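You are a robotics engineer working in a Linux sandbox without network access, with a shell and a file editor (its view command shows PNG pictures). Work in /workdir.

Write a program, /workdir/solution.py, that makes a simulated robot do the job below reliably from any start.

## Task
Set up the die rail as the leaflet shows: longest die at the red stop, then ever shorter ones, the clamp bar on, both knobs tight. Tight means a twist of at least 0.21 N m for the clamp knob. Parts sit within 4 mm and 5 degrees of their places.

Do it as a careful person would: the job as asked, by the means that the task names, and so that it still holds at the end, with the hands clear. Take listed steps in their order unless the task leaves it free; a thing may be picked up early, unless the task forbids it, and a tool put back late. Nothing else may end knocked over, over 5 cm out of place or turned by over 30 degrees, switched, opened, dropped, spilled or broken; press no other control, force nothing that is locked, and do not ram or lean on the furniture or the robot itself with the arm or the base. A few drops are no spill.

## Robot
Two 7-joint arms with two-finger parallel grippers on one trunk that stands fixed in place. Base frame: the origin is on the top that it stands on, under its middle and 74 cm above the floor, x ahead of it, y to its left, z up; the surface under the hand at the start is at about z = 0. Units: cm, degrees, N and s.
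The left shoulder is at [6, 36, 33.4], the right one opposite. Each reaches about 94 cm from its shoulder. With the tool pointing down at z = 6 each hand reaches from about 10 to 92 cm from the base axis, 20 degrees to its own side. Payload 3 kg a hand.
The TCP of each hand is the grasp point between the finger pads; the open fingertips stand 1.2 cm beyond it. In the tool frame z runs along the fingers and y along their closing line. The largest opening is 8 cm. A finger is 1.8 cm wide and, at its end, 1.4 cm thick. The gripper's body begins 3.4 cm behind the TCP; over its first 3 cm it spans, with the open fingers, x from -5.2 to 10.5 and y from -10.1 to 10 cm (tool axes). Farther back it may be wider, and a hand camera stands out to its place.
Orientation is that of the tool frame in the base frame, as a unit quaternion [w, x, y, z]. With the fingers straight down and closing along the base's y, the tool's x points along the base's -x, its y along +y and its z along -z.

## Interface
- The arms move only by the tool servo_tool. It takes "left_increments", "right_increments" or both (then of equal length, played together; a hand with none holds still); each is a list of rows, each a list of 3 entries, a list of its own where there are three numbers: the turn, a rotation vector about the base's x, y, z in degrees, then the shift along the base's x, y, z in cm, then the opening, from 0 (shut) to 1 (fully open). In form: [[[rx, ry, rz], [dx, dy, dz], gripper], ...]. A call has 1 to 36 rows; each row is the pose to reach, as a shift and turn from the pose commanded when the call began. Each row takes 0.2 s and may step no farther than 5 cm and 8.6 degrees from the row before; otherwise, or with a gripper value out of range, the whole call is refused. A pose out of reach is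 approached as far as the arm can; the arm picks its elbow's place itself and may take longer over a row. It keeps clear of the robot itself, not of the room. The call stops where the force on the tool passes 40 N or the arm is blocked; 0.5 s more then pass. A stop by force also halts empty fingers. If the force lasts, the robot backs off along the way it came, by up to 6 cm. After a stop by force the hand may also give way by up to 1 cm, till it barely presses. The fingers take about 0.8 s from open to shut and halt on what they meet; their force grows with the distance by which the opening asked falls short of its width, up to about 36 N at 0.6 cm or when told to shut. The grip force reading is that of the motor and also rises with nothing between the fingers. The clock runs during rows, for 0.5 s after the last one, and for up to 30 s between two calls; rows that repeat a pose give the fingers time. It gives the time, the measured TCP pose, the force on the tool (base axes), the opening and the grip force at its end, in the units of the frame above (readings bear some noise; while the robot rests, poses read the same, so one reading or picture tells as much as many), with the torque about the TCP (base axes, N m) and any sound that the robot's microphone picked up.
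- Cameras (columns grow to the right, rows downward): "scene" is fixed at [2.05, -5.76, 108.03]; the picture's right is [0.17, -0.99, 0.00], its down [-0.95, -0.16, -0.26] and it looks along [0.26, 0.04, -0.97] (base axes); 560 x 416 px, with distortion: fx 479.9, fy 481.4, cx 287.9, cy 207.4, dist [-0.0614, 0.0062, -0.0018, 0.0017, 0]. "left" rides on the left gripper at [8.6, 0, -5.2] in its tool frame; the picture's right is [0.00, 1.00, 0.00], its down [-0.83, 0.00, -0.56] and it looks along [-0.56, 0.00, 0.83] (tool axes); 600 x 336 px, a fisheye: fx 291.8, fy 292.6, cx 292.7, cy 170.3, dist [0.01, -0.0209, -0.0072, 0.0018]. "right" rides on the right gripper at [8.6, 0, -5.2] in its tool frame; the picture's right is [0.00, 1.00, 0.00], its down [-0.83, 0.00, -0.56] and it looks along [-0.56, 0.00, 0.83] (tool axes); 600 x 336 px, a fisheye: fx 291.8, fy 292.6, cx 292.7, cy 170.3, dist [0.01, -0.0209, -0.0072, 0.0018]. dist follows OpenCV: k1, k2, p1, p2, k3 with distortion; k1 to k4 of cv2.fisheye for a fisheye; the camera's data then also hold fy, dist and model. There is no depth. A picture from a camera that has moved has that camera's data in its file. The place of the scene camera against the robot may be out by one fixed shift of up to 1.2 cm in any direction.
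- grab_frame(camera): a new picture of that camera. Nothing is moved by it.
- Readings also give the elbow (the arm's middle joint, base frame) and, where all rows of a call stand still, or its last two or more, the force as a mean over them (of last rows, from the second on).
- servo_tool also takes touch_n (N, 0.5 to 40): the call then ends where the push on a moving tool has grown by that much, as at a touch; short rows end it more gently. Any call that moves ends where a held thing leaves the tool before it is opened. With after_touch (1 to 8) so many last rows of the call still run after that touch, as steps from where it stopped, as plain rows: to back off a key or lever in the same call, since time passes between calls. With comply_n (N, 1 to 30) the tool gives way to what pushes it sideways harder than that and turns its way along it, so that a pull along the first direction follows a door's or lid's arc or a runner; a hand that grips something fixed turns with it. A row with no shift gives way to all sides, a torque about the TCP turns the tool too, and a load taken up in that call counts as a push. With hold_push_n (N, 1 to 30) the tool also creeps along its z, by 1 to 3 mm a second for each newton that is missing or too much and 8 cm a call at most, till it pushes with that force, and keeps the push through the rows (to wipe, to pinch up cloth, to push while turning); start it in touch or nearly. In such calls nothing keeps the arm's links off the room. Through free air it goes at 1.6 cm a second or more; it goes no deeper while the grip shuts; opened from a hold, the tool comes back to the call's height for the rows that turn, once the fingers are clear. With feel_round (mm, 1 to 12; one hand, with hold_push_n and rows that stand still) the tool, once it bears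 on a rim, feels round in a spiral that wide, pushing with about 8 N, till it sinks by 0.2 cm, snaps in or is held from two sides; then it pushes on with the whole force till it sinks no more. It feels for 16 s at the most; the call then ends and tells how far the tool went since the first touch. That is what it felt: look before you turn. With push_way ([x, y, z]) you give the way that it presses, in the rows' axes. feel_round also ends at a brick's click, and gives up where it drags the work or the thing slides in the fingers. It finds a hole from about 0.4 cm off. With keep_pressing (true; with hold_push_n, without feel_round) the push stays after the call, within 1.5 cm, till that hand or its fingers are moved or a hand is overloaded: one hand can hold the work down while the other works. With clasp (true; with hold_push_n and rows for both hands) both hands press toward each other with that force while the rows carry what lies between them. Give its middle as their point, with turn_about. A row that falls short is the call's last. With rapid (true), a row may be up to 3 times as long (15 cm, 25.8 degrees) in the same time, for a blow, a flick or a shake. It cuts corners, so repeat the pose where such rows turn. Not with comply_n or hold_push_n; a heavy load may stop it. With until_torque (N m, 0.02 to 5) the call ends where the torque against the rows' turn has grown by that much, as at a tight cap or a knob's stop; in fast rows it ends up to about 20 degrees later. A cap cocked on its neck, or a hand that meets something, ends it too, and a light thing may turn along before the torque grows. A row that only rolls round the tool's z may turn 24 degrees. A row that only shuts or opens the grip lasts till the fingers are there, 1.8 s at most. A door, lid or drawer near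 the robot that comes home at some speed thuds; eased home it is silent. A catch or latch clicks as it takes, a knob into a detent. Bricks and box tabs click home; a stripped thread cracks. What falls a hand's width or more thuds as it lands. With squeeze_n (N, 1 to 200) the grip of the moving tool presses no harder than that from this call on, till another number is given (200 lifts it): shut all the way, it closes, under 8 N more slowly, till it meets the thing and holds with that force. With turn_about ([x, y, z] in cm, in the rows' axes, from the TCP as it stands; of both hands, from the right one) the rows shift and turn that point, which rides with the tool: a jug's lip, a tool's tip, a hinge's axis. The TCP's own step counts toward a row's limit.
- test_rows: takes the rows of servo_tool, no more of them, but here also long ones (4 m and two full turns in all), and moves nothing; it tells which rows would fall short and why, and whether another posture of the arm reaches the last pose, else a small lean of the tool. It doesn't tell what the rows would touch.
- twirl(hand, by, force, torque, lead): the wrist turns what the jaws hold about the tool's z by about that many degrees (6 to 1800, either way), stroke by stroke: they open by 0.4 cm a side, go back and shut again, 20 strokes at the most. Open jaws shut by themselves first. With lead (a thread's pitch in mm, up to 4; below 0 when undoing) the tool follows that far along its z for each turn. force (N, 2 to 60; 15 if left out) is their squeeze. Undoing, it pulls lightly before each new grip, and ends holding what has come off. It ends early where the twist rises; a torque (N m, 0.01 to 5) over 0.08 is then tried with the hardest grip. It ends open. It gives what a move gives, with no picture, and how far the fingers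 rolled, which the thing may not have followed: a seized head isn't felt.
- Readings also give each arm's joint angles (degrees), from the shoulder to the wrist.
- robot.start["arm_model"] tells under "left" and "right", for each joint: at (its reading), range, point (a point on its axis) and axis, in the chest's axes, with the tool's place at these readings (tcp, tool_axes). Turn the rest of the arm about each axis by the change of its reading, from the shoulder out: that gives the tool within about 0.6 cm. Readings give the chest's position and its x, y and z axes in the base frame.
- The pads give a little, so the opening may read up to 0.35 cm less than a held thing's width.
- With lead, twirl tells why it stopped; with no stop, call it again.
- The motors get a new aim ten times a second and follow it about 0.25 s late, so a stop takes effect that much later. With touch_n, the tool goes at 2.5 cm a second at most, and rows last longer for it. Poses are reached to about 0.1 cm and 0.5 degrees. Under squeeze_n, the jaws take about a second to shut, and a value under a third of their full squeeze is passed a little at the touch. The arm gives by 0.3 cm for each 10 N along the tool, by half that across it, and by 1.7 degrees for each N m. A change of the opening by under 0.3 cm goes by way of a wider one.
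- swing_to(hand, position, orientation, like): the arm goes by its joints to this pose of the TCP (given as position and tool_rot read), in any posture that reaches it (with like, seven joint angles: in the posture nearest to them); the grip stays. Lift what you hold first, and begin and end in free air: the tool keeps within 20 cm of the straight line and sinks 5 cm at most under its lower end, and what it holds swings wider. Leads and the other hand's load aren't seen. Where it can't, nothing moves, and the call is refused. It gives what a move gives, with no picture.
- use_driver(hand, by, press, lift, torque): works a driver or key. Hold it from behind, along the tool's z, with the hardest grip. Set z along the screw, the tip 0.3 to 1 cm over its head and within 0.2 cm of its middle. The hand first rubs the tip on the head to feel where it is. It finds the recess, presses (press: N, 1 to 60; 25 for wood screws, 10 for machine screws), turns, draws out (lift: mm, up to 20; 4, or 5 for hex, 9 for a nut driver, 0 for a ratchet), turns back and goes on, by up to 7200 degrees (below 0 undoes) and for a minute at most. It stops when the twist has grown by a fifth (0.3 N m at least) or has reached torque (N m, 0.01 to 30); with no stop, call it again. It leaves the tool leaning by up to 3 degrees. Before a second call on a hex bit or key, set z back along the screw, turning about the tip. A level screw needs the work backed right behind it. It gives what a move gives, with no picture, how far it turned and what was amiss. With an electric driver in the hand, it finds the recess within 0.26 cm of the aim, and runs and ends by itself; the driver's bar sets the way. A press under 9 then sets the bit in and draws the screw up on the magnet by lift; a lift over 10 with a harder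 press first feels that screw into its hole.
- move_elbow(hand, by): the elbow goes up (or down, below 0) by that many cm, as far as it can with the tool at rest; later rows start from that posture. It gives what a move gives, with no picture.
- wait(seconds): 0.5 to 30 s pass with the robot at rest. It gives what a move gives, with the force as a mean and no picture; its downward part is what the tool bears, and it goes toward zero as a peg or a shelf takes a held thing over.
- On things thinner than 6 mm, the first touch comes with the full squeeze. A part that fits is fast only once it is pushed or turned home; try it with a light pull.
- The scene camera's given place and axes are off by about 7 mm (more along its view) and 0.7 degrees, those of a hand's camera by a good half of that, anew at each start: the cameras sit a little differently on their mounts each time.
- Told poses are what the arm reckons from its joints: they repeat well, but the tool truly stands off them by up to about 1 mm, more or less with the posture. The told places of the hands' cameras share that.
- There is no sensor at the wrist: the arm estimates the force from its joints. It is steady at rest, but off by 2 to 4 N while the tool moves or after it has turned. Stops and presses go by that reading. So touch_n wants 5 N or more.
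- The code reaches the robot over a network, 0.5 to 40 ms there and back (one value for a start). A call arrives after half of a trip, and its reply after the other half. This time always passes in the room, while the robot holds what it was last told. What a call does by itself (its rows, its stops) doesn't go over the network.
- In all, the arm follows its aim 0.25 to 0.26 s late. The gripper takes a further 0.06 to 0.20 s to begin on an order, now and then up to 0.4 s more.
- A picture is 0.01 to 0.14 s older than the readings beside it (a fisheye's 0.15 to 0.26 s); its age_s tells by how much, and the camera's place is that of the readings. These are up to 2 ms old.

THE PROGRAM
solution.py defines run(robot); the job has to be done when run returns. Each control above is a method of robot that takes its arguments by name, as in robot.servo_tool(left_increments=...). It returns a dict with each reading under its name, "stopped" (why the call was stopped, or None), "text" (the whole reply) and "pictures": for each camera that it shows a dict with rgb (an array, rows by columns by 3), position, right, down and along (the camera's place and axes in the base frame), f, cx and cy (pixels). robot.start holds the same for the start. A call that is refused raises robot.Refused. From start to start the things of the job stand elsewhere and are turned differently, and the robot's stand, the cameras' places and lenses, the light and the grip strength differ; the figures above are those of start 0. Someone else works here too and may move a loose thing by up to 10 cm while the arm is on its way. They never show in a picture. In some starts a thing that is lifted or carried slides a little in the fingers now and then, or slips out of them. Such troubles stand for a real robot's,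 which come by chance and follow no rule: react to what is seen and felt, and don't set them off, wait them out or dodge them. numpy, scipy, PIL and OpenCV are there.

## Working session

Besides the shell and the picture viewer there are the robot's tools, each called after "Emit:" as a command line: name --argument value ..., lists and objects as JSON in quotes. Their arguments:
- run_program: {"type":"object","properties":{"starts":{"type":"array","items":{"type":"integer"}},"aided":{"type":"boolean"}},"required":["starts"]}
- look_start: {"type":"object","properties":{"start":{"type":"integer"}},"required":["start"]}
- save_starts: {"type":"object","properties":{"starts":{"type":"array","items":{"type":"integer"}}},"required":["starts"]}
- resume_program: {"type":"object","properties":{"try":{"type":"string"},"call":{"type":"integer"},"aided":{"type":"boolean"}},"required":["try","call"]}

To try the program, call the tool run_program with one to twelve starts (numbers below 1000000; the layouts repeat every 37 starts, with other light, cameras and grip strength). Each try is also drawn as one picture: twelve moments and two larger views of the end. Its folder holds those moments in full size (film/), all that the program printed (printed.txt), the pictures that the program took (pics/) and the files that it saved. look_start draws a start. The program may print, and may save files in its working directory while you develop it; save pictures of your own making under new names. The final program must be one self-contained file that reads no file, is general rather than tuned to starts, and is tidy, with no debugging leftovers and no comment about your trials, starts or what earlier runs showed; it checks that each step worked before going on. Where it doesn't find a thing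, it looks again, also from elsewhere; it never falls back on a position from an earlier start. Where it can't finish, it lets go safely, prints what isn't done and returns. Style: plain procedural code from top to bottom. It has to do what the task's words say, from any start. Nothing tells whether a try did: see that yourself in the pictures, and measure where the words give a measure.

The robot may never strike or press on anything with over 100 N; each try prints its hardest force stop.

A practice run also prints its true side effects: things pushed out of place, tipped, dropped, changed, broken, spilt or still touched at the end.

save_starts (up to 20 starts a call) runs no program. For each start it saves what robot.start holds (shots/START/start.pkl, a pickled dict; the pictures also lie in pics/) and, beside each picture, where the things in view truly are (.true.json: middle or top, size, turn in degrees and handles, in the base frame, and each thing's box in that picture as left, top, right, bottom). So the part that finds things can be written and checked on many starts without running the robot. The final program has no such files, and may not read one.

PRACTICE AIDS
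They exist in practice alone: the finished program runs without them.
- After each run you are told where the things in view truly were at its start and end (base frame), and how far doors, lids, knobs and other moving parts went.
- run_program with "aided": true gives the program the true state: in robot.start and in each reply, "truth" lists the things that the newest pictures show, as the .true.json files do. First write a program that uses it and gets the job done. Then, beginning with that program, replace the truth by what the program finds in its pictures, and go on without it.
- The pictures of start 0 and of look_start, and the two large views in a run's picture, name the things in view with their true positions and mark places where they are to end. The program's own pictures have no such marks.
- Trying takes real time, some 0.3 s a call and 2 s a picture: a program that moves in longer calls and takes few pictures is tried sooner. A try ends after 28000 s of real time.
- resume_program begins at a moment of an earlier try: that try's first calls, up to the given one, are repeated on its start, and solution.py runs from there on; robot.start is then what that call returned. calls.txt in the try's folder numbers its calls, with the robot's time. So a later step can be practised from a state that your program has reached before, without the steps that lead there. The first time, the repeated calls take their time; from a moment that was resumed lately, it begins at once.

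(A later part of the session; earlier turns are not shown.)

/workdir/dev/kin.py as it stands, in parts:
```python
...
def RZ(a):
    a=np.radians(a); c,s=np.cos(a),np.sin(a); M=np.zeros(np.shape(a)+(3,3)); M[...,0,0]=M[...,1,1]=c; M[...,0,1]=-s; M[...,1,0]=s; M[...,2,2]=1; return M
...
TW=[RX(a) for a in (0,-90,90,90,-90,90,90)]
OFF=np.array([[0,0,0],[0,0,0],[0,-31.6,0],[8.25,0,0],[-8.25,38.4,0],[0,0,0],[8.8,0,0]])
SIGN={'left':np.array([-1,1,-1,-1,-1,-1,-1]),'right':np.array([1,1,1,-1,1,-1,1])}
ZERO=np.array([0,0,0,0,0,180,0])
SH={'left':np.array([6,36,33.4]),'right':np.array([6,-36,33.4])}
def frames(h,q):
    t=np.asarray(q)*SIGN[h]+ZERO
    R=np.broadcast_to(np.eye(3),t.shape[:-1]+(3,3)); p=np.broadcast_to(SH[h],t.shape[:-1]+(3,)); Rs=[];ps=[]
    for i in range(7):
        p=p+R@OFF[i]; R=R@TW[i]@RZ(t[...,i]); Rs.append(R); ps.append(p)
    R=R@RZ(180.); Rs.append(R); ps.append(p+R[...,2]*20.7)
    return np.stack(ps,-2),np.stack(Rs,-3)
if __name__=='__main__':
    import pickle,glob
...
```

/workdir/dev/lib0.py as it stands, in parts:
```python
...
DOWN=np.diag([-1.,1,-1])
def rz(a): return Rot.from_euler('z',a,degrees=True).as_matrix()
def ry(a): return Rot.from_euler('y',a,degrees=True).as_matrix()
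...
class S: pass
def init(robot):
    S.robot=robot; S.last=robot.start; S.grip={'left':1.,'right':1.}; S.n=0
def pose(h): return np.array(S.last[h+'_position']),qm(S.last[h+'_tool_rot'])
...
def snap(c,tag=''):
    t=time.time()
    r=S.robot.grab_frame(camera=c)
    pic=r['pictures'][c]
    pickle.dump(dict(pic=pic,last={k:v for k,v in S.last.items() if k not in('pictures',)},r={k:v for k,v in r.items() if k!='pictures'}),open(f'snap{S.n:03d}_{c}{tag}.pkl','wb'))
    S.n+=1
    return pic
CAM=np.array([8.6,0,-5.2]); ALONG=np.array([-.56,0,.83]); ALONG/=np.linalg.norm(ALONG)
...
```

```bash
cd /workdir; python3 - <<'E'
s=open('dev/kin.py').read()
s=s[:s.index("if __name__")]
s+='''
LO=np.array([-164,-99,-164,6,-164,-33,-209.]); HI=np.array([164,99,164,174,164,179,119.])
def ik(h,p,R,step=3.):
    q7=np.arange(LO[6]+1,HI[6],step); t7=q7*SIGN[h][6]
    R6=R@RZ(180.)@RZ(-t7)@TW[6].T
    s=np.einsum('nji,nj->ni',R6,SH[h]-(p-20.7*R[:,2]-8.8*R6[:,:,0]))
    a,b=np.hypot(8.25,31.6),np.hypot(8.25,38.4)
    with np.errstate(invalid='ignore'):
        inner=np.degrees(np.arccos((a*a+b*b-(s*s).sum(1))/(2*a*b)))
        t4=inner+np.degrees(np.arctan(8.25/31.6)+np.arctan(8.25/38.4))-180-0
        t4=inner-180-np.degrees(np.arctan(8.25/31.6)+np.arctan(8.25/38.4))
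        v=RZ(-t4)@np.array([-8.25,-31.6,0])-OFF[4]
        t5=np.degrees(np.arcsin(s[:,2]/v[:,0]))
    out=[]
    for f5 in (t5,180-t5):
        t6=np.degrees(np.arctan2(v[:,1],v[:,0]*np.cos(np.radians(f5)))-np.arctan2(s[:,1],s[:,0]))
        R3=R6@np.swapaxes(TW[3]@RZ(t4)@TW[4]@RZ(f5)@TW[5]@RZ(t6),1,2)
        for sg in (1,-1):
            t2=sg*np.degrees(np.arccos(np.clip(R3[:,2,2],-1,1)))
            t1=np.degrees(np.arctan2(sg*R3[:,1,2],sg*R3[:,0,2])); t3=np.degrees(np.arctan2(sg*R3[:,2,1],-sg*R3[:,2,0]))
            out.append((np.stack([t1,t2,t3,t4,f5,t6,t7],1)-ZERO)*SIGN[h])
    q=np.concatenate(out); mid=(LO+HI)/2
    q=(q-mid+180)%360-180+mid
    return q[((q>LO)&(q<HI)).all(1)]
'''
open('dev/kin.py','w').write(s)
E
cd dev; python3 -c "
from kin import *
import time
rng=np.random.default_rng(0)
for h in('left','right'):
  for i in range(4):
    q=rng.uniform(LO,HI); q[3]=rng.uniform(40,170); p,R=frames(h,q); t=time.time(); Q=ik(h,p[-1],R[-1]); t=time.time()-t; P,RR=frames(h,Q)
    print(len(Q),np.abs(P[:,-1]-p[-1]).max(),np.abs(RR[:,-1]-R[-1]).max(),np.abs(Q-q).max(1).min(),t)
"
cd ..; cat dev/kin.py dev/lib0.py > dev/lib1.py; cat >> dev/lib1.py <<'E'
def joints(h): return np.array(S.last[h+'_joint angles'])
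def best(h,p,R,ref=None):
    Q=ik(h,np.array(p,float),R)
    if not len(Q): print('NO IK',h,p); return None
    m=np.minimum(Q-LO,HI-Q)
    c=(np.clip(25-m,0,None)**2).sum(1)*.5+np.abs(Q[:,2])*.5+np.abs(Q[:,4])*.3+.2*np.abs(Q-joints(h)).sum(1)
    return Q[c.argmin()]
def swing(h,p,R):
    q=best(h,p,R)
    if q is None: return
    x,y,z,w=Rot.from_matrix(R).as_quat(); t=time.time(); t0=S.last['time_s']; q0=joints(h)
    try:
        S.last=S.robot.swing_to(hand=h,position=list(map(float,p)),orientation=[w,x,y,z],like=list(map(float,q)))
        print('swing',h,np.round(p,1),'dp',np.round(pose(h)[0]-p,2),'q',np.round(q),'dq',np.round(joints(h)-q,1),S.last['stopped'],'jump',np.abs(q-q0).max().round(),round(S.last['time_s']-t0,1),round(time.time()-t,1))
    except S.robot.Refused as e: print('REFUSED',h,p,q.round(),e)
def view(h,target,dist,R):
    c=np.array(target)-dist*(R@ALONG)
    swing(h,c-R@CAM,R); return snap(h)
E
cat dev/lib1.py > solution.py; cat >> solution.py <<'E'
def run(robot):
    init(robot)
    swing('left',[42,22,32],DOWN)
    print(S.last['text'])
    swing('right',[45,-30,32],DOWN)
    swing('left',[38,14,22],DOWN)
    # right camera looks along +y at the left hand
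    R=rz(90)@ry(-56)@DOWN
    view('right',[38,14,30],30,R)
    swing('left',[38,14,22],rz(-90)@DOWN); snap('right')
    swing('left',[38,14,22],rz(90)@DOWN); snap('right')
    S.last=robot.servo_tool(left_increments=[[[0,0,0],[0,0,0],.2]]*3); print(S.last['text']); snap('right'); snap('left')
    S.last=robot.servo_tool(left_increments=[[[0,0,0],[0,0,0],.0]]*3); snap('right'); snap('left')
    S.last=robot.servo_tool(left_increments=[[[0,0,0],[0,0,0],1.]]*3)
    swing('left',[45,40,30],DOWN)
    swing('right',[38,-15,25],DOWN)
    for y in (-15,15):
        for yaw,t in ((0,0),(0,34),(90,0),(-90,0),(0,-25)):
            if yaw*y<0 and y>0: continue
            view('right',[34,y,3],15,rz(yaw)@ry(t)@DOWN)
    swing('right',[35,0,22],DOWN)
    view('right',[26.9,19.9,2.6],15,rz(116)@ry(-25)@DOWN)
    view('right',[26.9,19.9,2.6],15,rz(26)@ry(-25)@DOWN)
    swing('right',[35,0,22],DOWN)
    view('right',[45,7.1,1.2],15,rz(90)@ry(-35)@DOWN)
    swing('right',[38,-20,22],DOWN)
    swing('right',[50,-45,25],DOWN)
    swing('left',[35,10,25],DOWN)
    view('left',[26.3,-21.9,2.5],11,rz(-90)@ry(34)@DOWN)
    view('left',[26.3,-21.9,2.5],15,rz(-90)@ry(10)@DOWN)
    view('left',[13.1,-18.8,1],11,rz(-90)@ry(34)@DOWN)
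    swing('left',[35,0,25],DOWN)
E
```

```text
38 4.263256414560601e-14 1.1102230246251565e-15 0.07736126357735884 0.0007531642913818359
86 6.394884621840902e-14 1.124100812432971e-15 2.1321867731365955 0.0004112720489501953
209 6.181721801112872e-13 1.0935696792557792e-14 0.03519198048925887 0.0003788471221923828
62 7.105427357601002e-14 1.3877787807814457e-15 24.514281616454014 0.0003821849822998047
95 4.618527782440651e-14 1.27675647831893e-15 0.7542203288999758 0.0003695487976074219
146 4.618527782440651e-14 1.3322676295501878e-15 1.81800439377281 0.00034236907958984375
217 9.947598300641403e-14 1.4432899320127035e-15 1.6281219727559346 0.0003464221954345703
62 9.947598300641403e-14 1.582067810090848e-15 1.7048017790024517 0.0003554821014404297
```

Emit:
run_program --starts '[0]' --aided true

```text
start 0: the program ran to its end; ended at 76 s after 54 calls; force stops 0; side effects: none; picture: runs/005_start0/film.png
truly, at the start (base frame, cm): seventy millimetre die middle [23.1, 32.1, 2.6], turned 118.0 degrees; fifty millimetre die middle [18.6, -34.5, 2.6], turned -110.0 degrees; forty millimetre die middle [26.9, 19.9, 2.6], turned 116.0 degrees; thirty millimetre die middle [27.3, -43.4, 2.6], turned -31.0 degrees; twenty five millimetre die middle [26.3, -21.9, 1.3], turned 157.0 degrees; twenty millimetre die middle [21.2, 44.7, 1.0], turned 1.0 degrees; fifteen millimetre die middle [48.7, -36.1, 2.6], turned -167.0 degrees; clamp bar middle [15.1, -2.4, 0.5], turned 83.0 degrees; clamp knob middle [45.0, 7.1, 1.2], turned -91.0 degrees; clamp knob middle [46.1, -11.9, 1.2], turned 72.0 degrees; die leaflet middle [61.3, 5.6, 13.3], turned -94.0 degrees; die holder middle [35.0, 33.5, 1.1], turned -90.0 degrees; die holder middle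 [35.0, -33.5, 1.1], turned -90.0 degrees
truly, at the end (base frame, cm): seventy millimetre die middle [23.1, 32.1, 2.6], turned 118.0 degrees; fifty millimetre die middle [18.6, -34.5, 2.6], turned -110.0 degrees; forty millimetre die middle [26.9, 19.9, 2.6], turned 116.0 degrees; thirty millimetre die middle [27.3, -43.4, 2.6], turned -31.0 degrees; twenty five millimetre die middle [26.3, -21.9, 1.3], turned 157.0 degrees; twenty millimetre die middle [21.2, 44.7, 1.0], turned 1.0 degrees; fifteen millimetre die middle [48.7, -36.1, 2.6], turned -167.0 degrees; clamp bar middle [15.1, -2.4, 0.5], turned 83.0 degrees; clamp knob middle [45.0, 7.1, 1.2], turned -91.0 degrees; clamp knob middle [46.1, -11.9, 1.2], turned 72.0 degrees; die holder middle [35.0, -33.5, 1.1], turned -90.0 degrees; die leaflet middle [61.3, 5.6, 13.3], turned -94.0 degrees
dp [ 0.05 -0.04  0.01] q [124.  24. -57. 154. 138.  -6. -67.] dq [ 1.3  0.2 -0.3  1.  -4.5  0.6  5.6] None jump 144.0 4.0 2.1
swing right [34.2 15.  10.2] dp [-0.01 -0.02 -0.01] q [ 65.  26.  -4. 120.   3.  34.  59.] dq [-0.9 -0.1  0.7  0.1 -0.4 -0.1  0.3] None jump 130.0 3.8 2.9
swing right [38.2 15.   8.9] dp [ 0.02 -0.02  0.02] q [50. 41.  0. 95. 27. 70. 35.] dq [-0.8 -0.1  1.1  0.2 -0.7 -0.5  0.4] None jump 36.0 1.6 1.1
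swing right [34.  15.2 10.2] dp [0.03 0.02 0.01] q [ 60.  26.   1. 120.  -1.  34. -28.] dq [-1.5  0.1  1.4 -0.2 -1.   0.1  0.6] None jump 63.0 2.1 1.3
swing right [31.1 15.   9.6] dp [-0.01 -0.05  0.  ] q [114.  34. -46. 129.  -1.  18.  77.] dq [ 0.1 -0.  -0.1  0.1  0.5 -0.1 -0.5] None jump 104.0 3.2 1.6
swing right [35  0 22] dp [ 0.01 -0.    0.05] q [ 70.  -5. -19. 143.  -3.  42.  53.] dq [ 8.9 -0.5 -8.9  0.1 -1.6 -0.3  1. ] None jump 44.0 1.9 1.2
swing right [28.2 17.3  9.2] dp [-0.03  0.02  0.01] q [  70.   25.   -2.  126.   60.   22. -103.] dq [-1.2 -0.   1.4  0.1 -0.5 -0.6  0. ] None jump 157.0 4.3 2.3
swing right [24.3 18.6  9.2] dp [0.07 0.05 0.04] q [117.  33. -41. 132.   2.   8.  56.] dq [-0.2 -0.1  0.2 -0.   0.2 -0.   0. ] None jump 159.0 4.5 3.4
swing right [35  0 22] dp [-0.02 -0.01 -0.05] q [ 70.  -5. -19. 143.  -3.  42.  53.] dq [ 2.7 -0.1 -2.6  0.1 -0.7 -0.3  0.4] None jump 47.0 1.9 1.6
swing right [45.   3.1  7.2] dp [-0.03  0.02 -0.05] q [-13.  43.  50. 138.  -3.  -5. -64.] dq [-0.1  0.3 -0.5 -0.1 -3.4 -0.   3. ] None jump 117.0 3.4 2.9
swing right [ 38 -20  22] dp [-0.02  0.   -0.03] q [ 25. -23.   1. 161.   1.  42.  26.] dq [-0.9  0.   1.   0.   0.6 -0.1 -0.6] None jump 87.0 2.8 2.0
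swing right [ 50 -45  25] dp [-0.02  0.11  0.01] q [ -3. -10.  -8. 143.  -2.  47. -10.] dq [ 0.   0.   0.  -0.1  0.1  0.2  0.2] None jump 35.0 2.3 2.0
swing left [35 10 25] dp [-0.02  0.   -0.04] q [ 40. -21.   2. 154.   1.  47.  41.] dq [-1.6 -0.   1.6  0.   0.4  0.  -0.3] None jump 49.0 2.0 1.2
REFUSED left [ 26.3        -26.12048158   4.37994556] [ 75.  65.   0.  57.  -9.  91. -13.] it found no way there; nothing moved
swing left [ 26.3 -23.4   9.6] dp [-0.01  0.01 -0.03] q [ 73.  36.  -1. 101.  -3.  52. -16.] dq [-1.7 -0.   1.9  0.  -1.5 -0.1  0.8] None jump 57.0 2.4 1.9
REFUSED left [ 13.1        -23.02048158   2.87994556] [84. 53.  1. 81. -4. 80. -4.] it found no way there; nothing moved
swing left [35  0 25] dp [-0.02  0.    0.  ] q [ 64.  -8. -13. 141.  -2.  47.  53.] dq [-1.9  0.   1.9  0.   0.5 -0.1 -0.5] None jump 68.0 2.3 1.9
```

```bash
cd /workdir; head -60 runs/005_start0/printed.txt | cut -c1-220 | grep -v "^right_\|^chest"; cat > dev/mont.py <<'E'
import cv2,numpy as np,glob,sys
def mont(fs,out='/workdir/dev/v.png',cols=2,sc=1.5,flip=True):
    ims=[]
    for f in fs:
        im=cv2.imread(f)
        if flip and 'scene' not in f: im=im[::-1,::-1]
        im=cv2.resize(im,(int(600*sc),int(336*sc)),interpolation=cv2.INTER_CUBIC)
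        cv2.putText(im,f.split('/')[-1],(5,20),0,.6,(0,255,255),2); ims.append(im)
    while len(ims)%cols: ims.append(ims[0]*0)
    cv2.imwrite(out,np.vstack([np.hstack(ims[i:i+cols]) for i in range(0,len(ims),cols)]))
if __name__=='__main__':
    d=sys.argv[1]; fs=[f for f in sorted(glob.glob(d+'/pics/*.png')) if not f.split('/')[-1].startswith('000')]
    idx=eval(sys.argv[2]); cols=int(sys.argv[3]) if len(sys.argv)>3 else 2
    mont([fs[i] for i in idx if i<len(fs)],cols=cols,sc=3/cols)
E
python3 dev/mont.py runs/005_start0 "[0,1,2,3,4,6]"
```

```text
swing left [42 22 32] dp [ 0.01  0.01 -0.02] q [ 18. -28.   3. 148.   2.  59.  20.] dq [-0.8 -0.1  0.7  0.1  0.4 -0.1 -0.3] None jump 12.0 1.1 0.8
time_s: 1.1
left_position: [42.01, 22.01, 31.98]
left_tool_rot: [0.001, -0.001, 1.0, 0.0]
left_force: [-0.9, 1.5, 0.3]
left_moment: [-0.27, -0.27, -0.1]
left_gripper_width: 8.01
left_finger_force: 0.1
left_joint angles: [17.5, -27.9, 3.5, 148.5, 1.9, 59.2, 19.7]
left_elbow: [-1.29, 37.79, 65.19]
swing right [ 45 -30  32] dp [-0.05 -0.01  0.04] q [  7. -26.   2. 147.   1.  59.   8.] dq [-1.1 -0.2  1.   0.1  0.6  0.1 -0.5] None jump 33.0 1.6 0.9
swing left [38 14 22] dp [-0.02  0.    0.  ] q [ 36. -17.  -1. 156.  -1.  41.  35.] dq [-1.3 -0.   1.5 -0.   0.5  0.  -0.2] None jump 18.0 1.2 0.6
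swing right [38.  -6.9 34.2] dp [-0.04 -0.    0.01] q [  28.  -29.    2.  156.   75.   49. -112.] dq [ 0.9 -0.1 -0.6  0.1 -0.2 -0.6  0.4] None jump 120.0 3.5 1.8
swing left [38 14 22] dp [ 0.01  0.04 -0.04] q [ 36. -17.  -1. 156.  -1.  41. -55.] dq [-0.3 -0.   0.3  0.1 -0.  -0.1 -0.1] None jump 90.0 2.8 1.4
swing left [38 14 22] dp [ 0.02 -0.02 -0.04] q [-25. -35.  63. 153.  40.  52.  95.] dq [ 1.   1.1 -0.9  0.1 -1.2 -0.7  1. ] None jump 150.0 4.2 2.1
time_s: 16.2
left_position: [38.02, 13.98, 21.96]
left_tool_rot: [0.001, 0.708, -0.706, 0.001]
left_force: [-2.2, 3.8, -0.9]
left_mean force: [-2.21, 3.77, -0.88]
left_moment: [-0.26, -0.38, -0.5]
left_gripper_width: 1.59
left_finger_force: 0.0
left_joint angles: [-24.5, -33.4, 61.7, 153.6, 38.8, 50.8, 96.0]
left_elbow: [-3.8, 23.5, 61.9]
left joints allow a turn about the tool's z of: [330.0, -40.0]
swing left [45 40 30] dp [-0.03  0.04 -0.04] q [ -9. -25.   3. 149.   1.  56.  -7.] dq [-0.3 -0.1  0.3  0.2  0.1 -0.1 -0.2] None jump 103.0 3.1 1.7
swing right [ 38 -15  25] dp [ 0.    0.02 -0.01] q [ 30. -22.   3. 155.   2.  47.  32.] dq [-0.9 -0.   1.   0.1  0.6 -0.2 -0.6] None jump 144.0 4.1 2.8
swing right [ 34.2 -15.   10.2] dp [-0.01  0.01 -0.01] q [ 16.  -2.  21. 165.   2.  17.  35.] dq [ 2.1  0.  -2.2 -0.1 -0.7  0.2  0.7] None jump 30.0 1.4 0.8
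swing right [ 38.2 -15.    8.9] dp [0.02 0.06 0.02] q [ 27.  16.   1. 137.  17.  59.  14.] dq [-1.3 -0.   1.3  0.  -0.3 -0.3  0.2] None jump 42.0 1.7 1.3
REFUSED right [ 34.         -14.78951965  10.23446662] [-65.  59.  85. 157. -81.  60.  -1.] it found no way there; nothing moved
swing right [ 34.  -15.2  10.2] dp [ 0.05 -0.02  0.06] q [138.  47. -86. 158.  75.  49.  77.] dq [-0.2 -1.6 -0.2  0.  -1.  -1.2  0.4] None jump 113.0 3.8 2.2
swing right [ 31.1 -15.    9.6] dp [ 0.05 -0.04  0.01] q [124.  24. -57. 154. 138.  -6. -67.] dq [ 1.3  0.2 -0.3  1.  -4.5  0.6  5.6] None jump 144.0 4.0 2.1
swing right [34.2 15.  10.2] dp [-0.01 -0.02 -0.01] q [ 65.  26.  -4. 120.   3.  34.  59.] dq [-0.9 -0.1  0.7  0.1 -0.4 -0.1  0.3] None jump 130.0 3.8 2.9
swing right [38.2 15.   8.9] dp [ 0.02 -0.02  0.02] q [50. 41.  0. 95. 27. 70. 35.] dq [-0.8 -0.1  1.1  0.2 -0.7 -0.5  0.4] None jump 36.0 1.6 1.1
swing right [34.  15.2 10.2] dp [0.03 0.02 0.01] q [ 60.  26.   1. 120.  -1.  34. -28.] dq [-1.5  0.1  1.4 -0.2 -1.   0.1  0.6] None jump 63.0 2.1 1.3
swing right [31.1 15.   9.6] dp [-0.01 -0.05  0.  ] q [114.  34. -46. 129.  -1.  18.  77.] dq [ 0.1 -0.  -0.1  0.1  0.5 -0.1 -0.5] None jump 104.0 3.2 1.6
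swing right [35  0 22] dp [ 0.01 -0.    0.05] q [ 70.  -5. -19. 143.  -3.  42.  53.] dq [ 8.9 -0.5 -8.9  0.1 -1.6 -0.3  1. ] None jump 44.0 1.9 1.2
swing right [28.2 17.3  9.2] dp [-0.03  0.02  0.01] q [  70.   25.   -2.  126.   60.   22. -103.] dq [-1.2 -0.   1.4  0.1 -0.5 -0.6  0. ] None jump 157.0 4.3 2.3
```

View /workdir/dev/v.png

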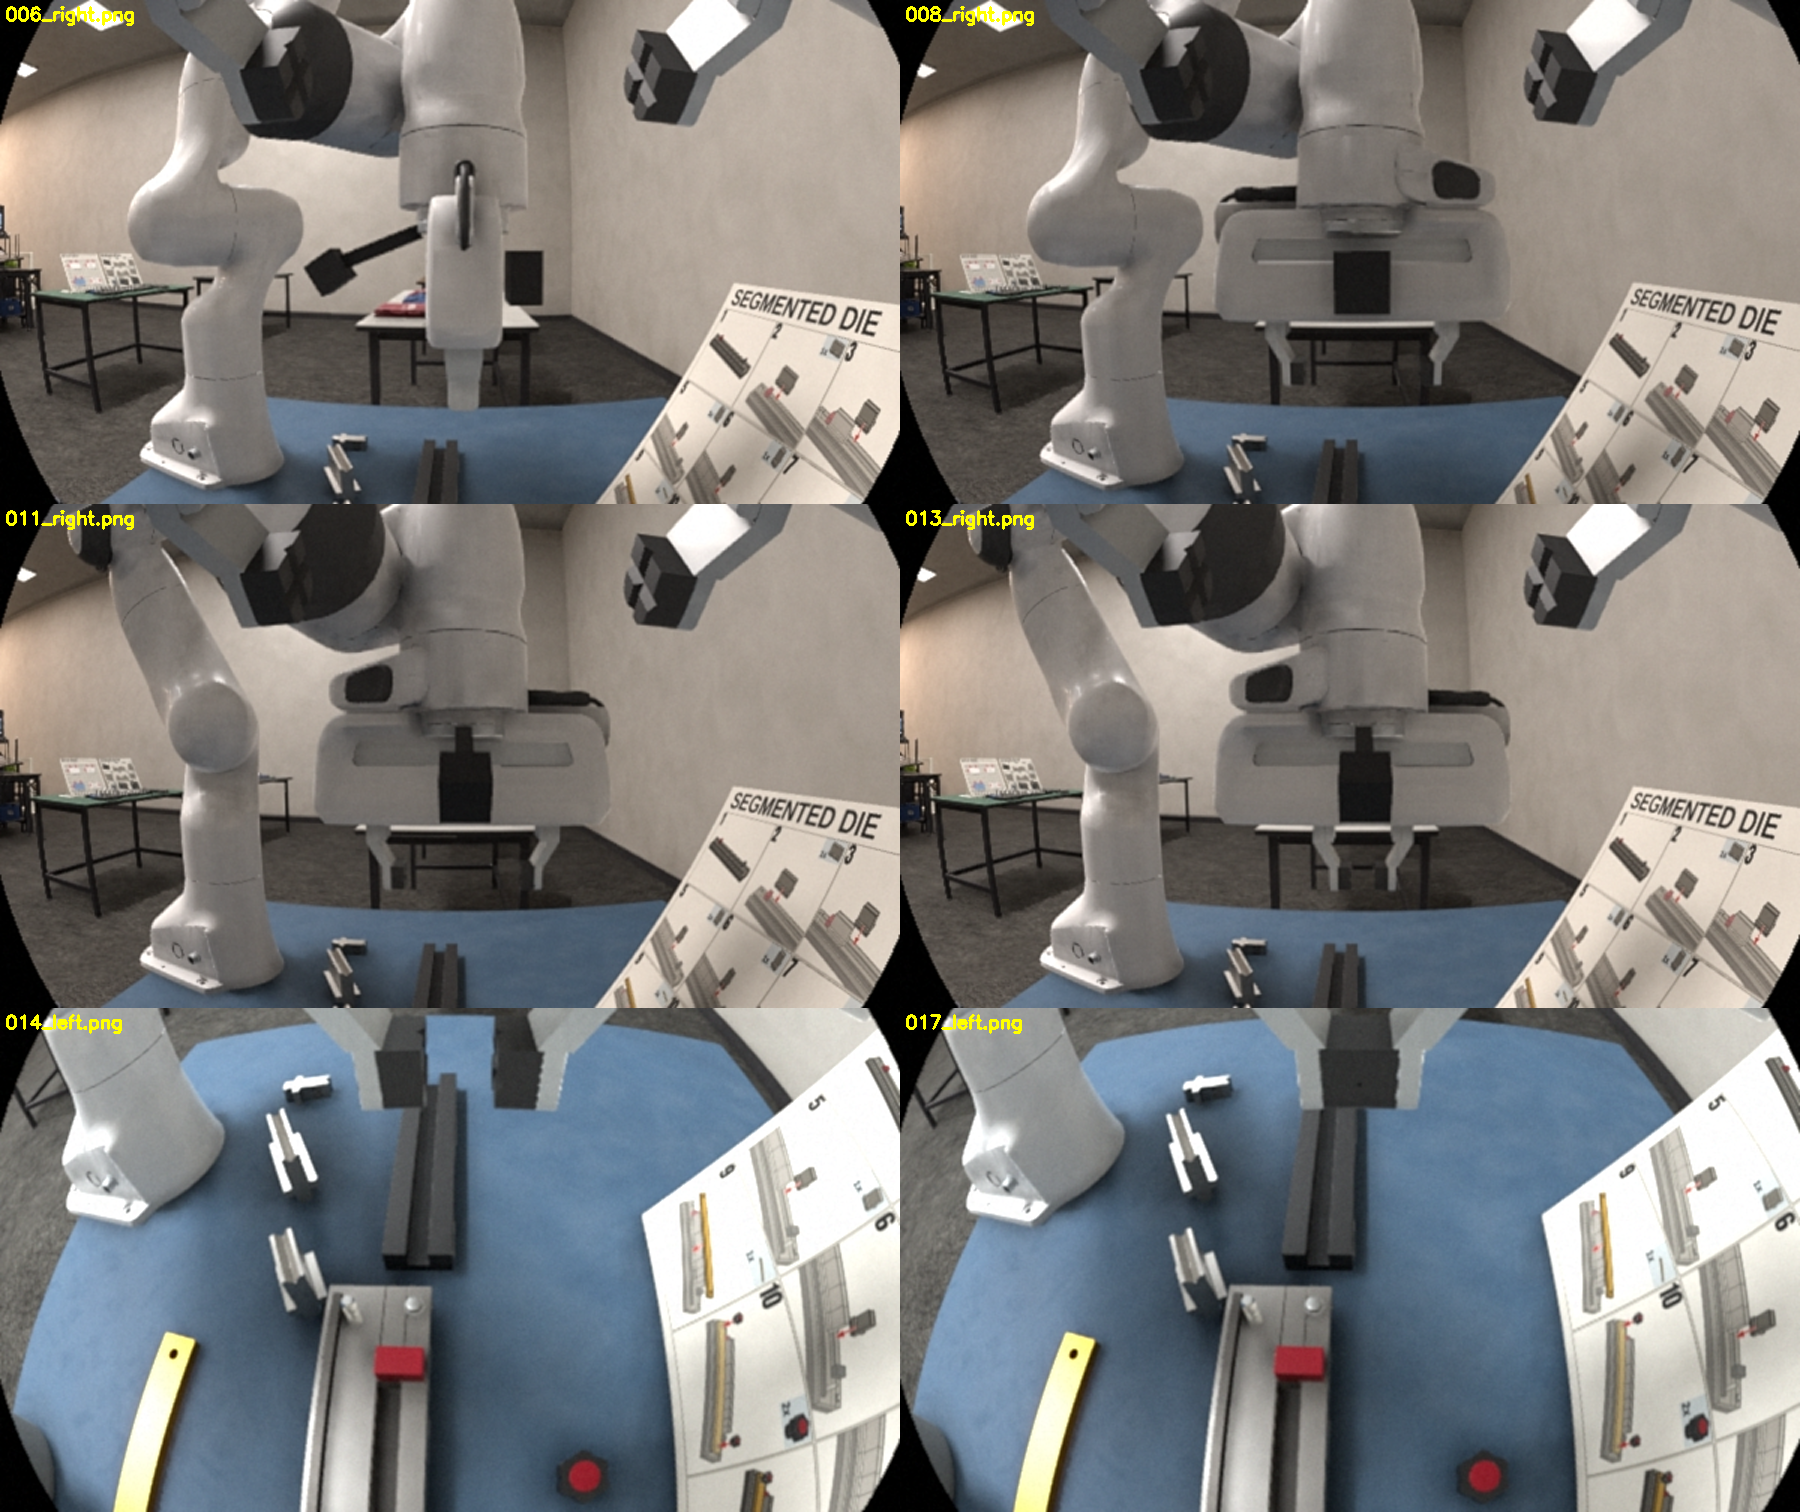

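```bash
cd /workdir; python3 dev/mont.py runs/005_start0 "[8,11,12,14,15,16,17,18,19,20]" 2; python3 -c "
import cv2; im=cv2.imread('dev/v.png'); cv2.imwrite('dev/v.png',im[:504*5])"
```

```text
(no output)
```

View /workdir/dev/v.png

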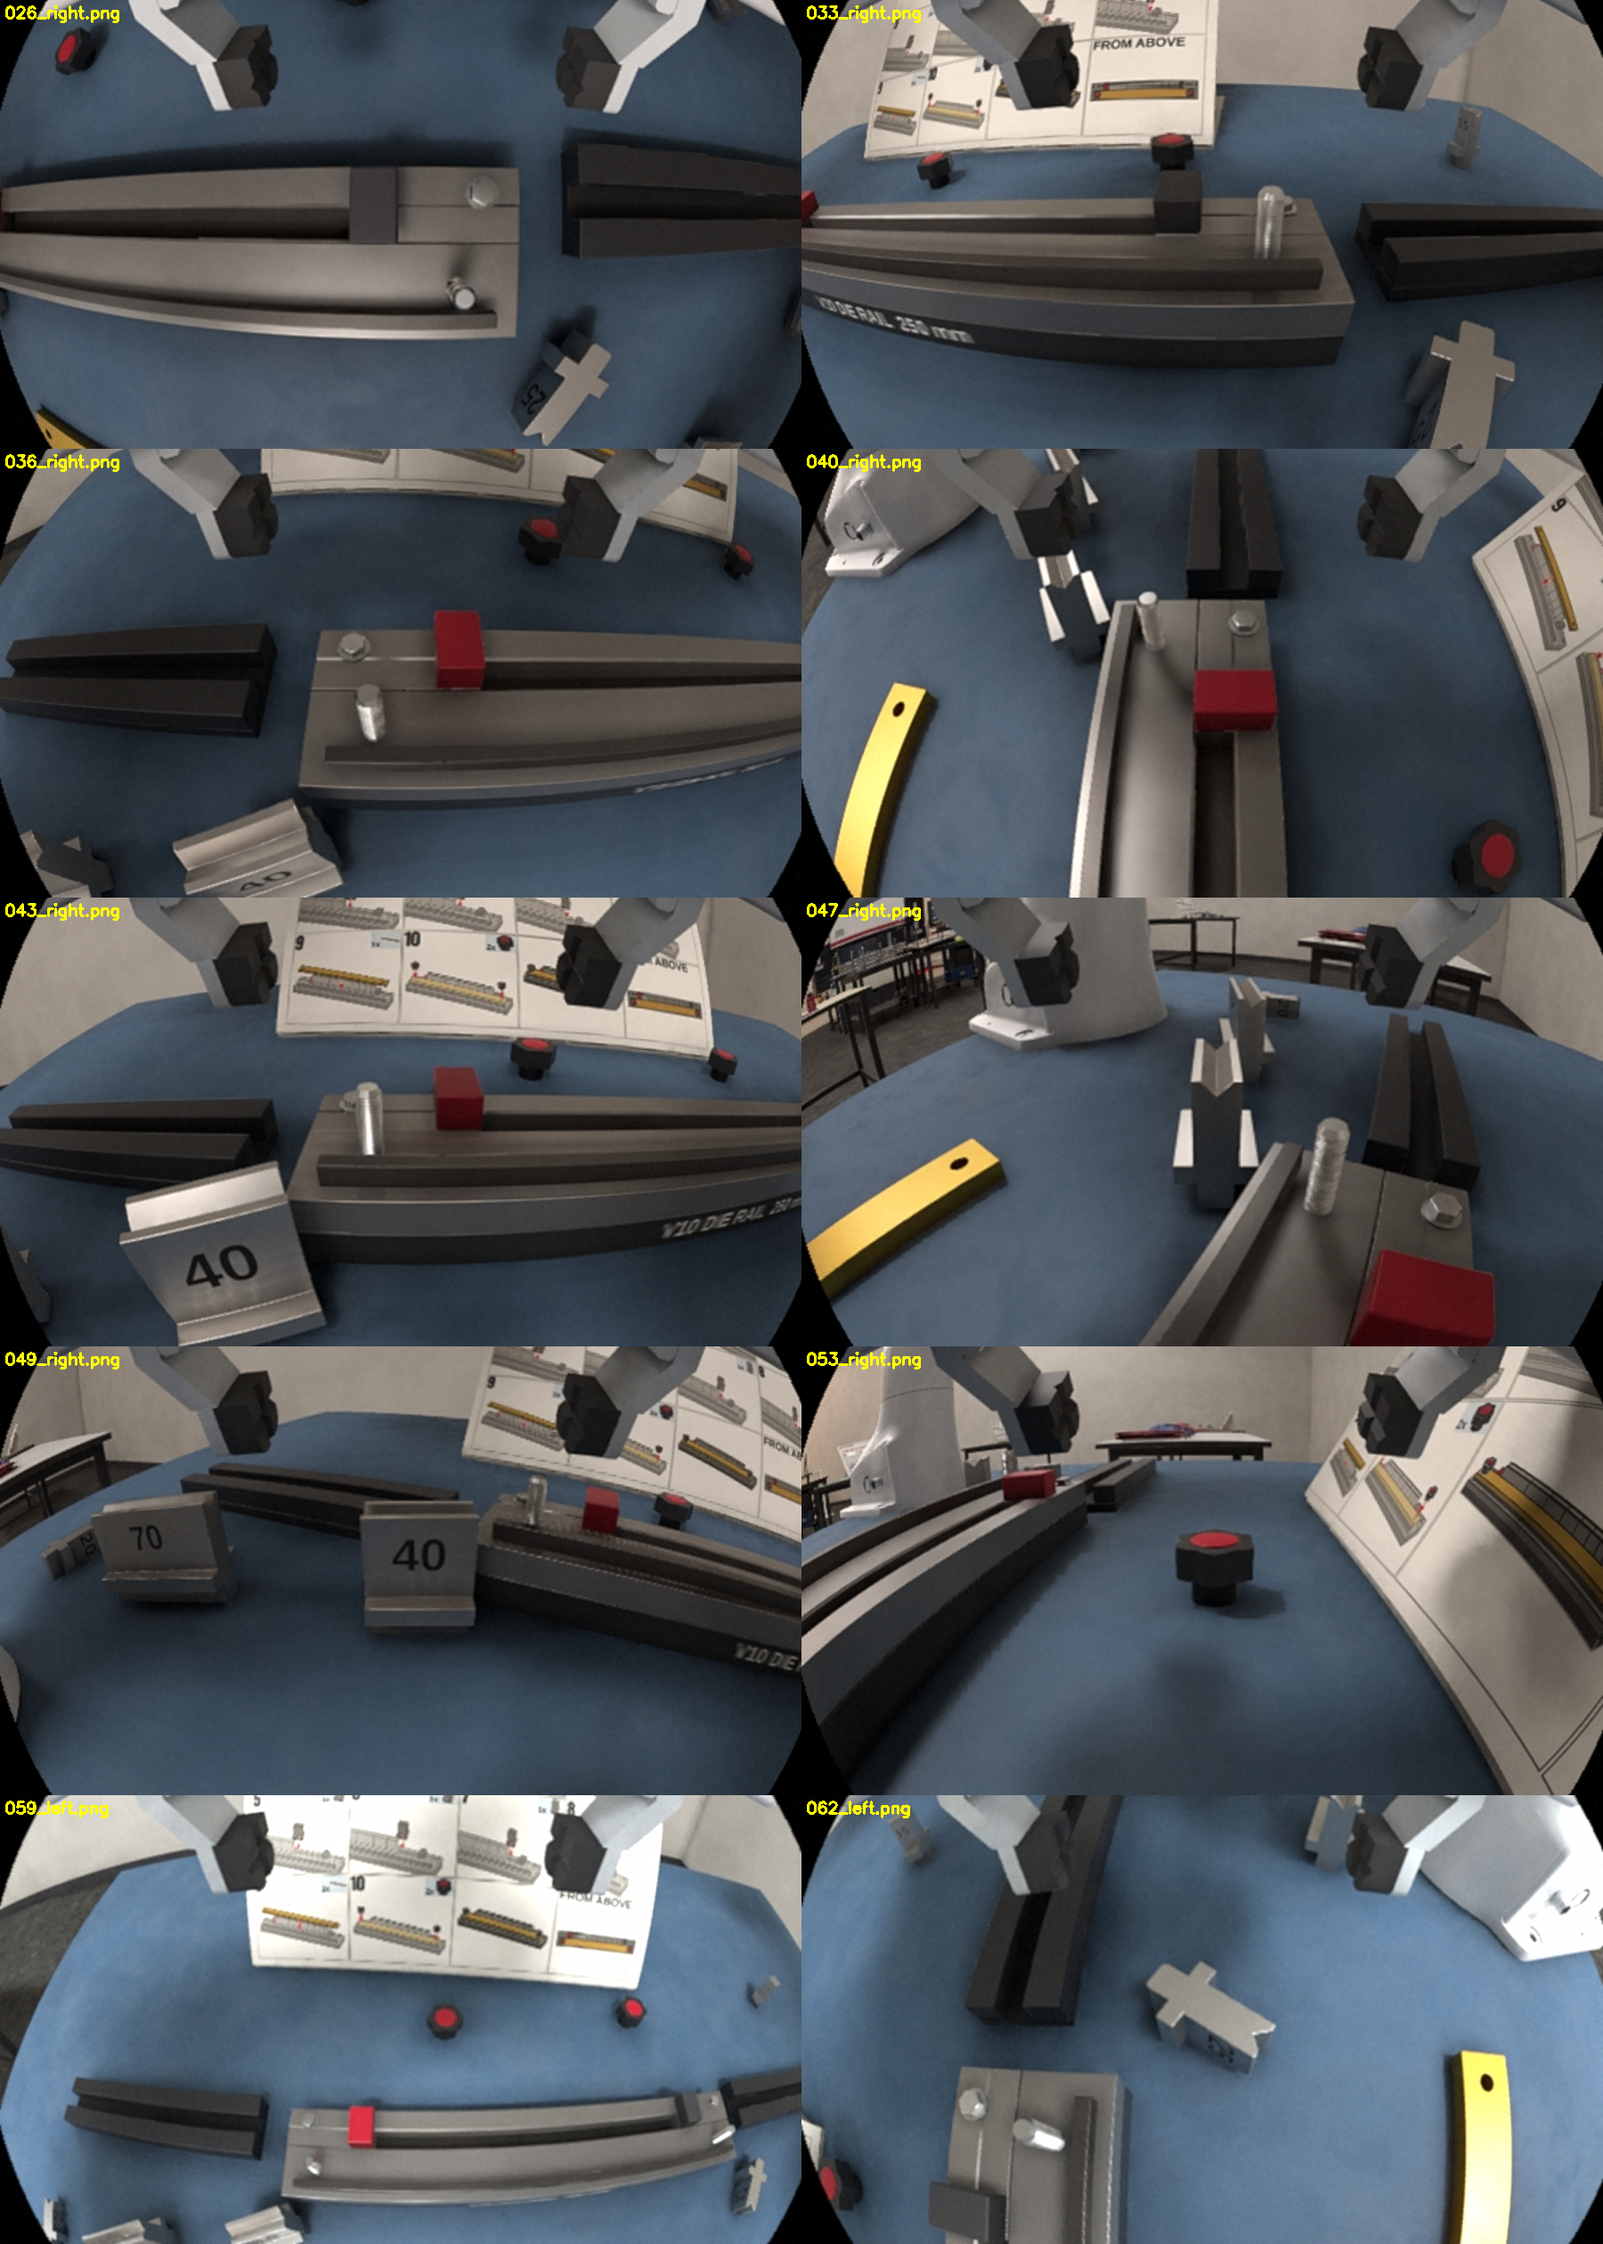

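```bash
cd /workdir; cat > dev/vis0.py <<'E'
import numpy as np, cv2, json, glob
from scipy.spatial.transform import Rotation as Rot
from scipy.ndimage import map_coordinates
def load(f):
    p=json.load(open(f[:-4]+'.json')); p['rgb']=cv2.imread(f)[:,:,::-1].copy(); p['file']=f
    p['name']=f.split('_')[-1][:-4]
    R=np.array([p['right'],p['down'],p['along']]).T; u,_,vt=np.linalg.svd(R); p['R']=u@vt; p['C']=np.array(p['position'],float)
    return p
def campose(p,cal=None):
    if cal is None: return p['C'],p['R']
    return p['C']+p['R']@cal[:3],p['R']@Rot.from_rotvec(cal[3:],degrees=True).as_matrix()
def project(p,X,cal=None):
    C,R=campose(p,cal); v=(np.asarray(X,float)-C)@R; k=p['dist']
    if p['model']=='fisheye':
        r=np.hypot(v[...,0],v[...,1])+1e-12; t=np.arctan2(r,v[...,2]); t2=np.minimum(t*t,2.)
        s=t*(1+t2*(k[0]+t2*(k[1]+t2*(k[2]+t2*k[3]))))/r; x,y=v[...,0]*s,v[...,1]*s
    else:
        a,b=v[...,0]/v[...,2],v[...,1]/v[...,2]; r=a*a+b*b; g=1+r*(k[0]+r*(k[1]+r*k[4]))
        x=a*g+2*k[2]*a*b+k[3]*(r+2*a*a); y=b*g+k[2]*(r+2*b*b)+2*k[3]*a*b
    return np.stack([p['f']*x+p['cx'],p['fy']*y+p['cy']],-1)
def rect(p,x0,x1,y0,y1,z,res,cal=None):
    xs=np.arange(x1,x0,-res); ys=np.arange(y1,y0,-res)
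    X=np.stack(list(np.meshgrid(xs,ys,indexing='ij'))+[np.full((len(xs),len(ys)),z)],-1)
    uv=project(p,X,cal).astype(np.float32)
    return cv2.remap(p['rgb'],uv[...,0],uv[...,1],cv2.INTER_CUBIC)
def grid(im,x1,y1,res):
    im=im.copy()
    for x in range(int(x1),int(x1-im.shape[0]*res),-1):
        r=int(round((x1-x)/res)); cv2.line(im,(0,r),(12,r),(255,255,0),1); cv2.putText(im,str(x),(14,r+4),0,.4,(255,255,0))
    for y in range(int(y1),int(y1-im.shape[1]*res),-1):
        c=int(round((y1-y)/res)); cv2.line(im,(c,0),(c,12),(255,255,0),1); cv2.putText(im,str(y),(c-6,24),0,.4,(255,255,0))
    return im
E
cd dev; python3 -c "
from vis0 import *
fs=sorted(glob.glob('../runs/004_start0/pics/*_left.png'))
a=grid(rect(load(fs[11]),27,39,8,22,3.4,.02),39,22,.02); b=grid(rect(load(fs[12]),27,39,-26,-8,3.4,.02),39,-8,.02)
cv2.imwrite('v.png',np.hstack([a,b])[:,:,::-1])
"
```

```text
(no output)
```

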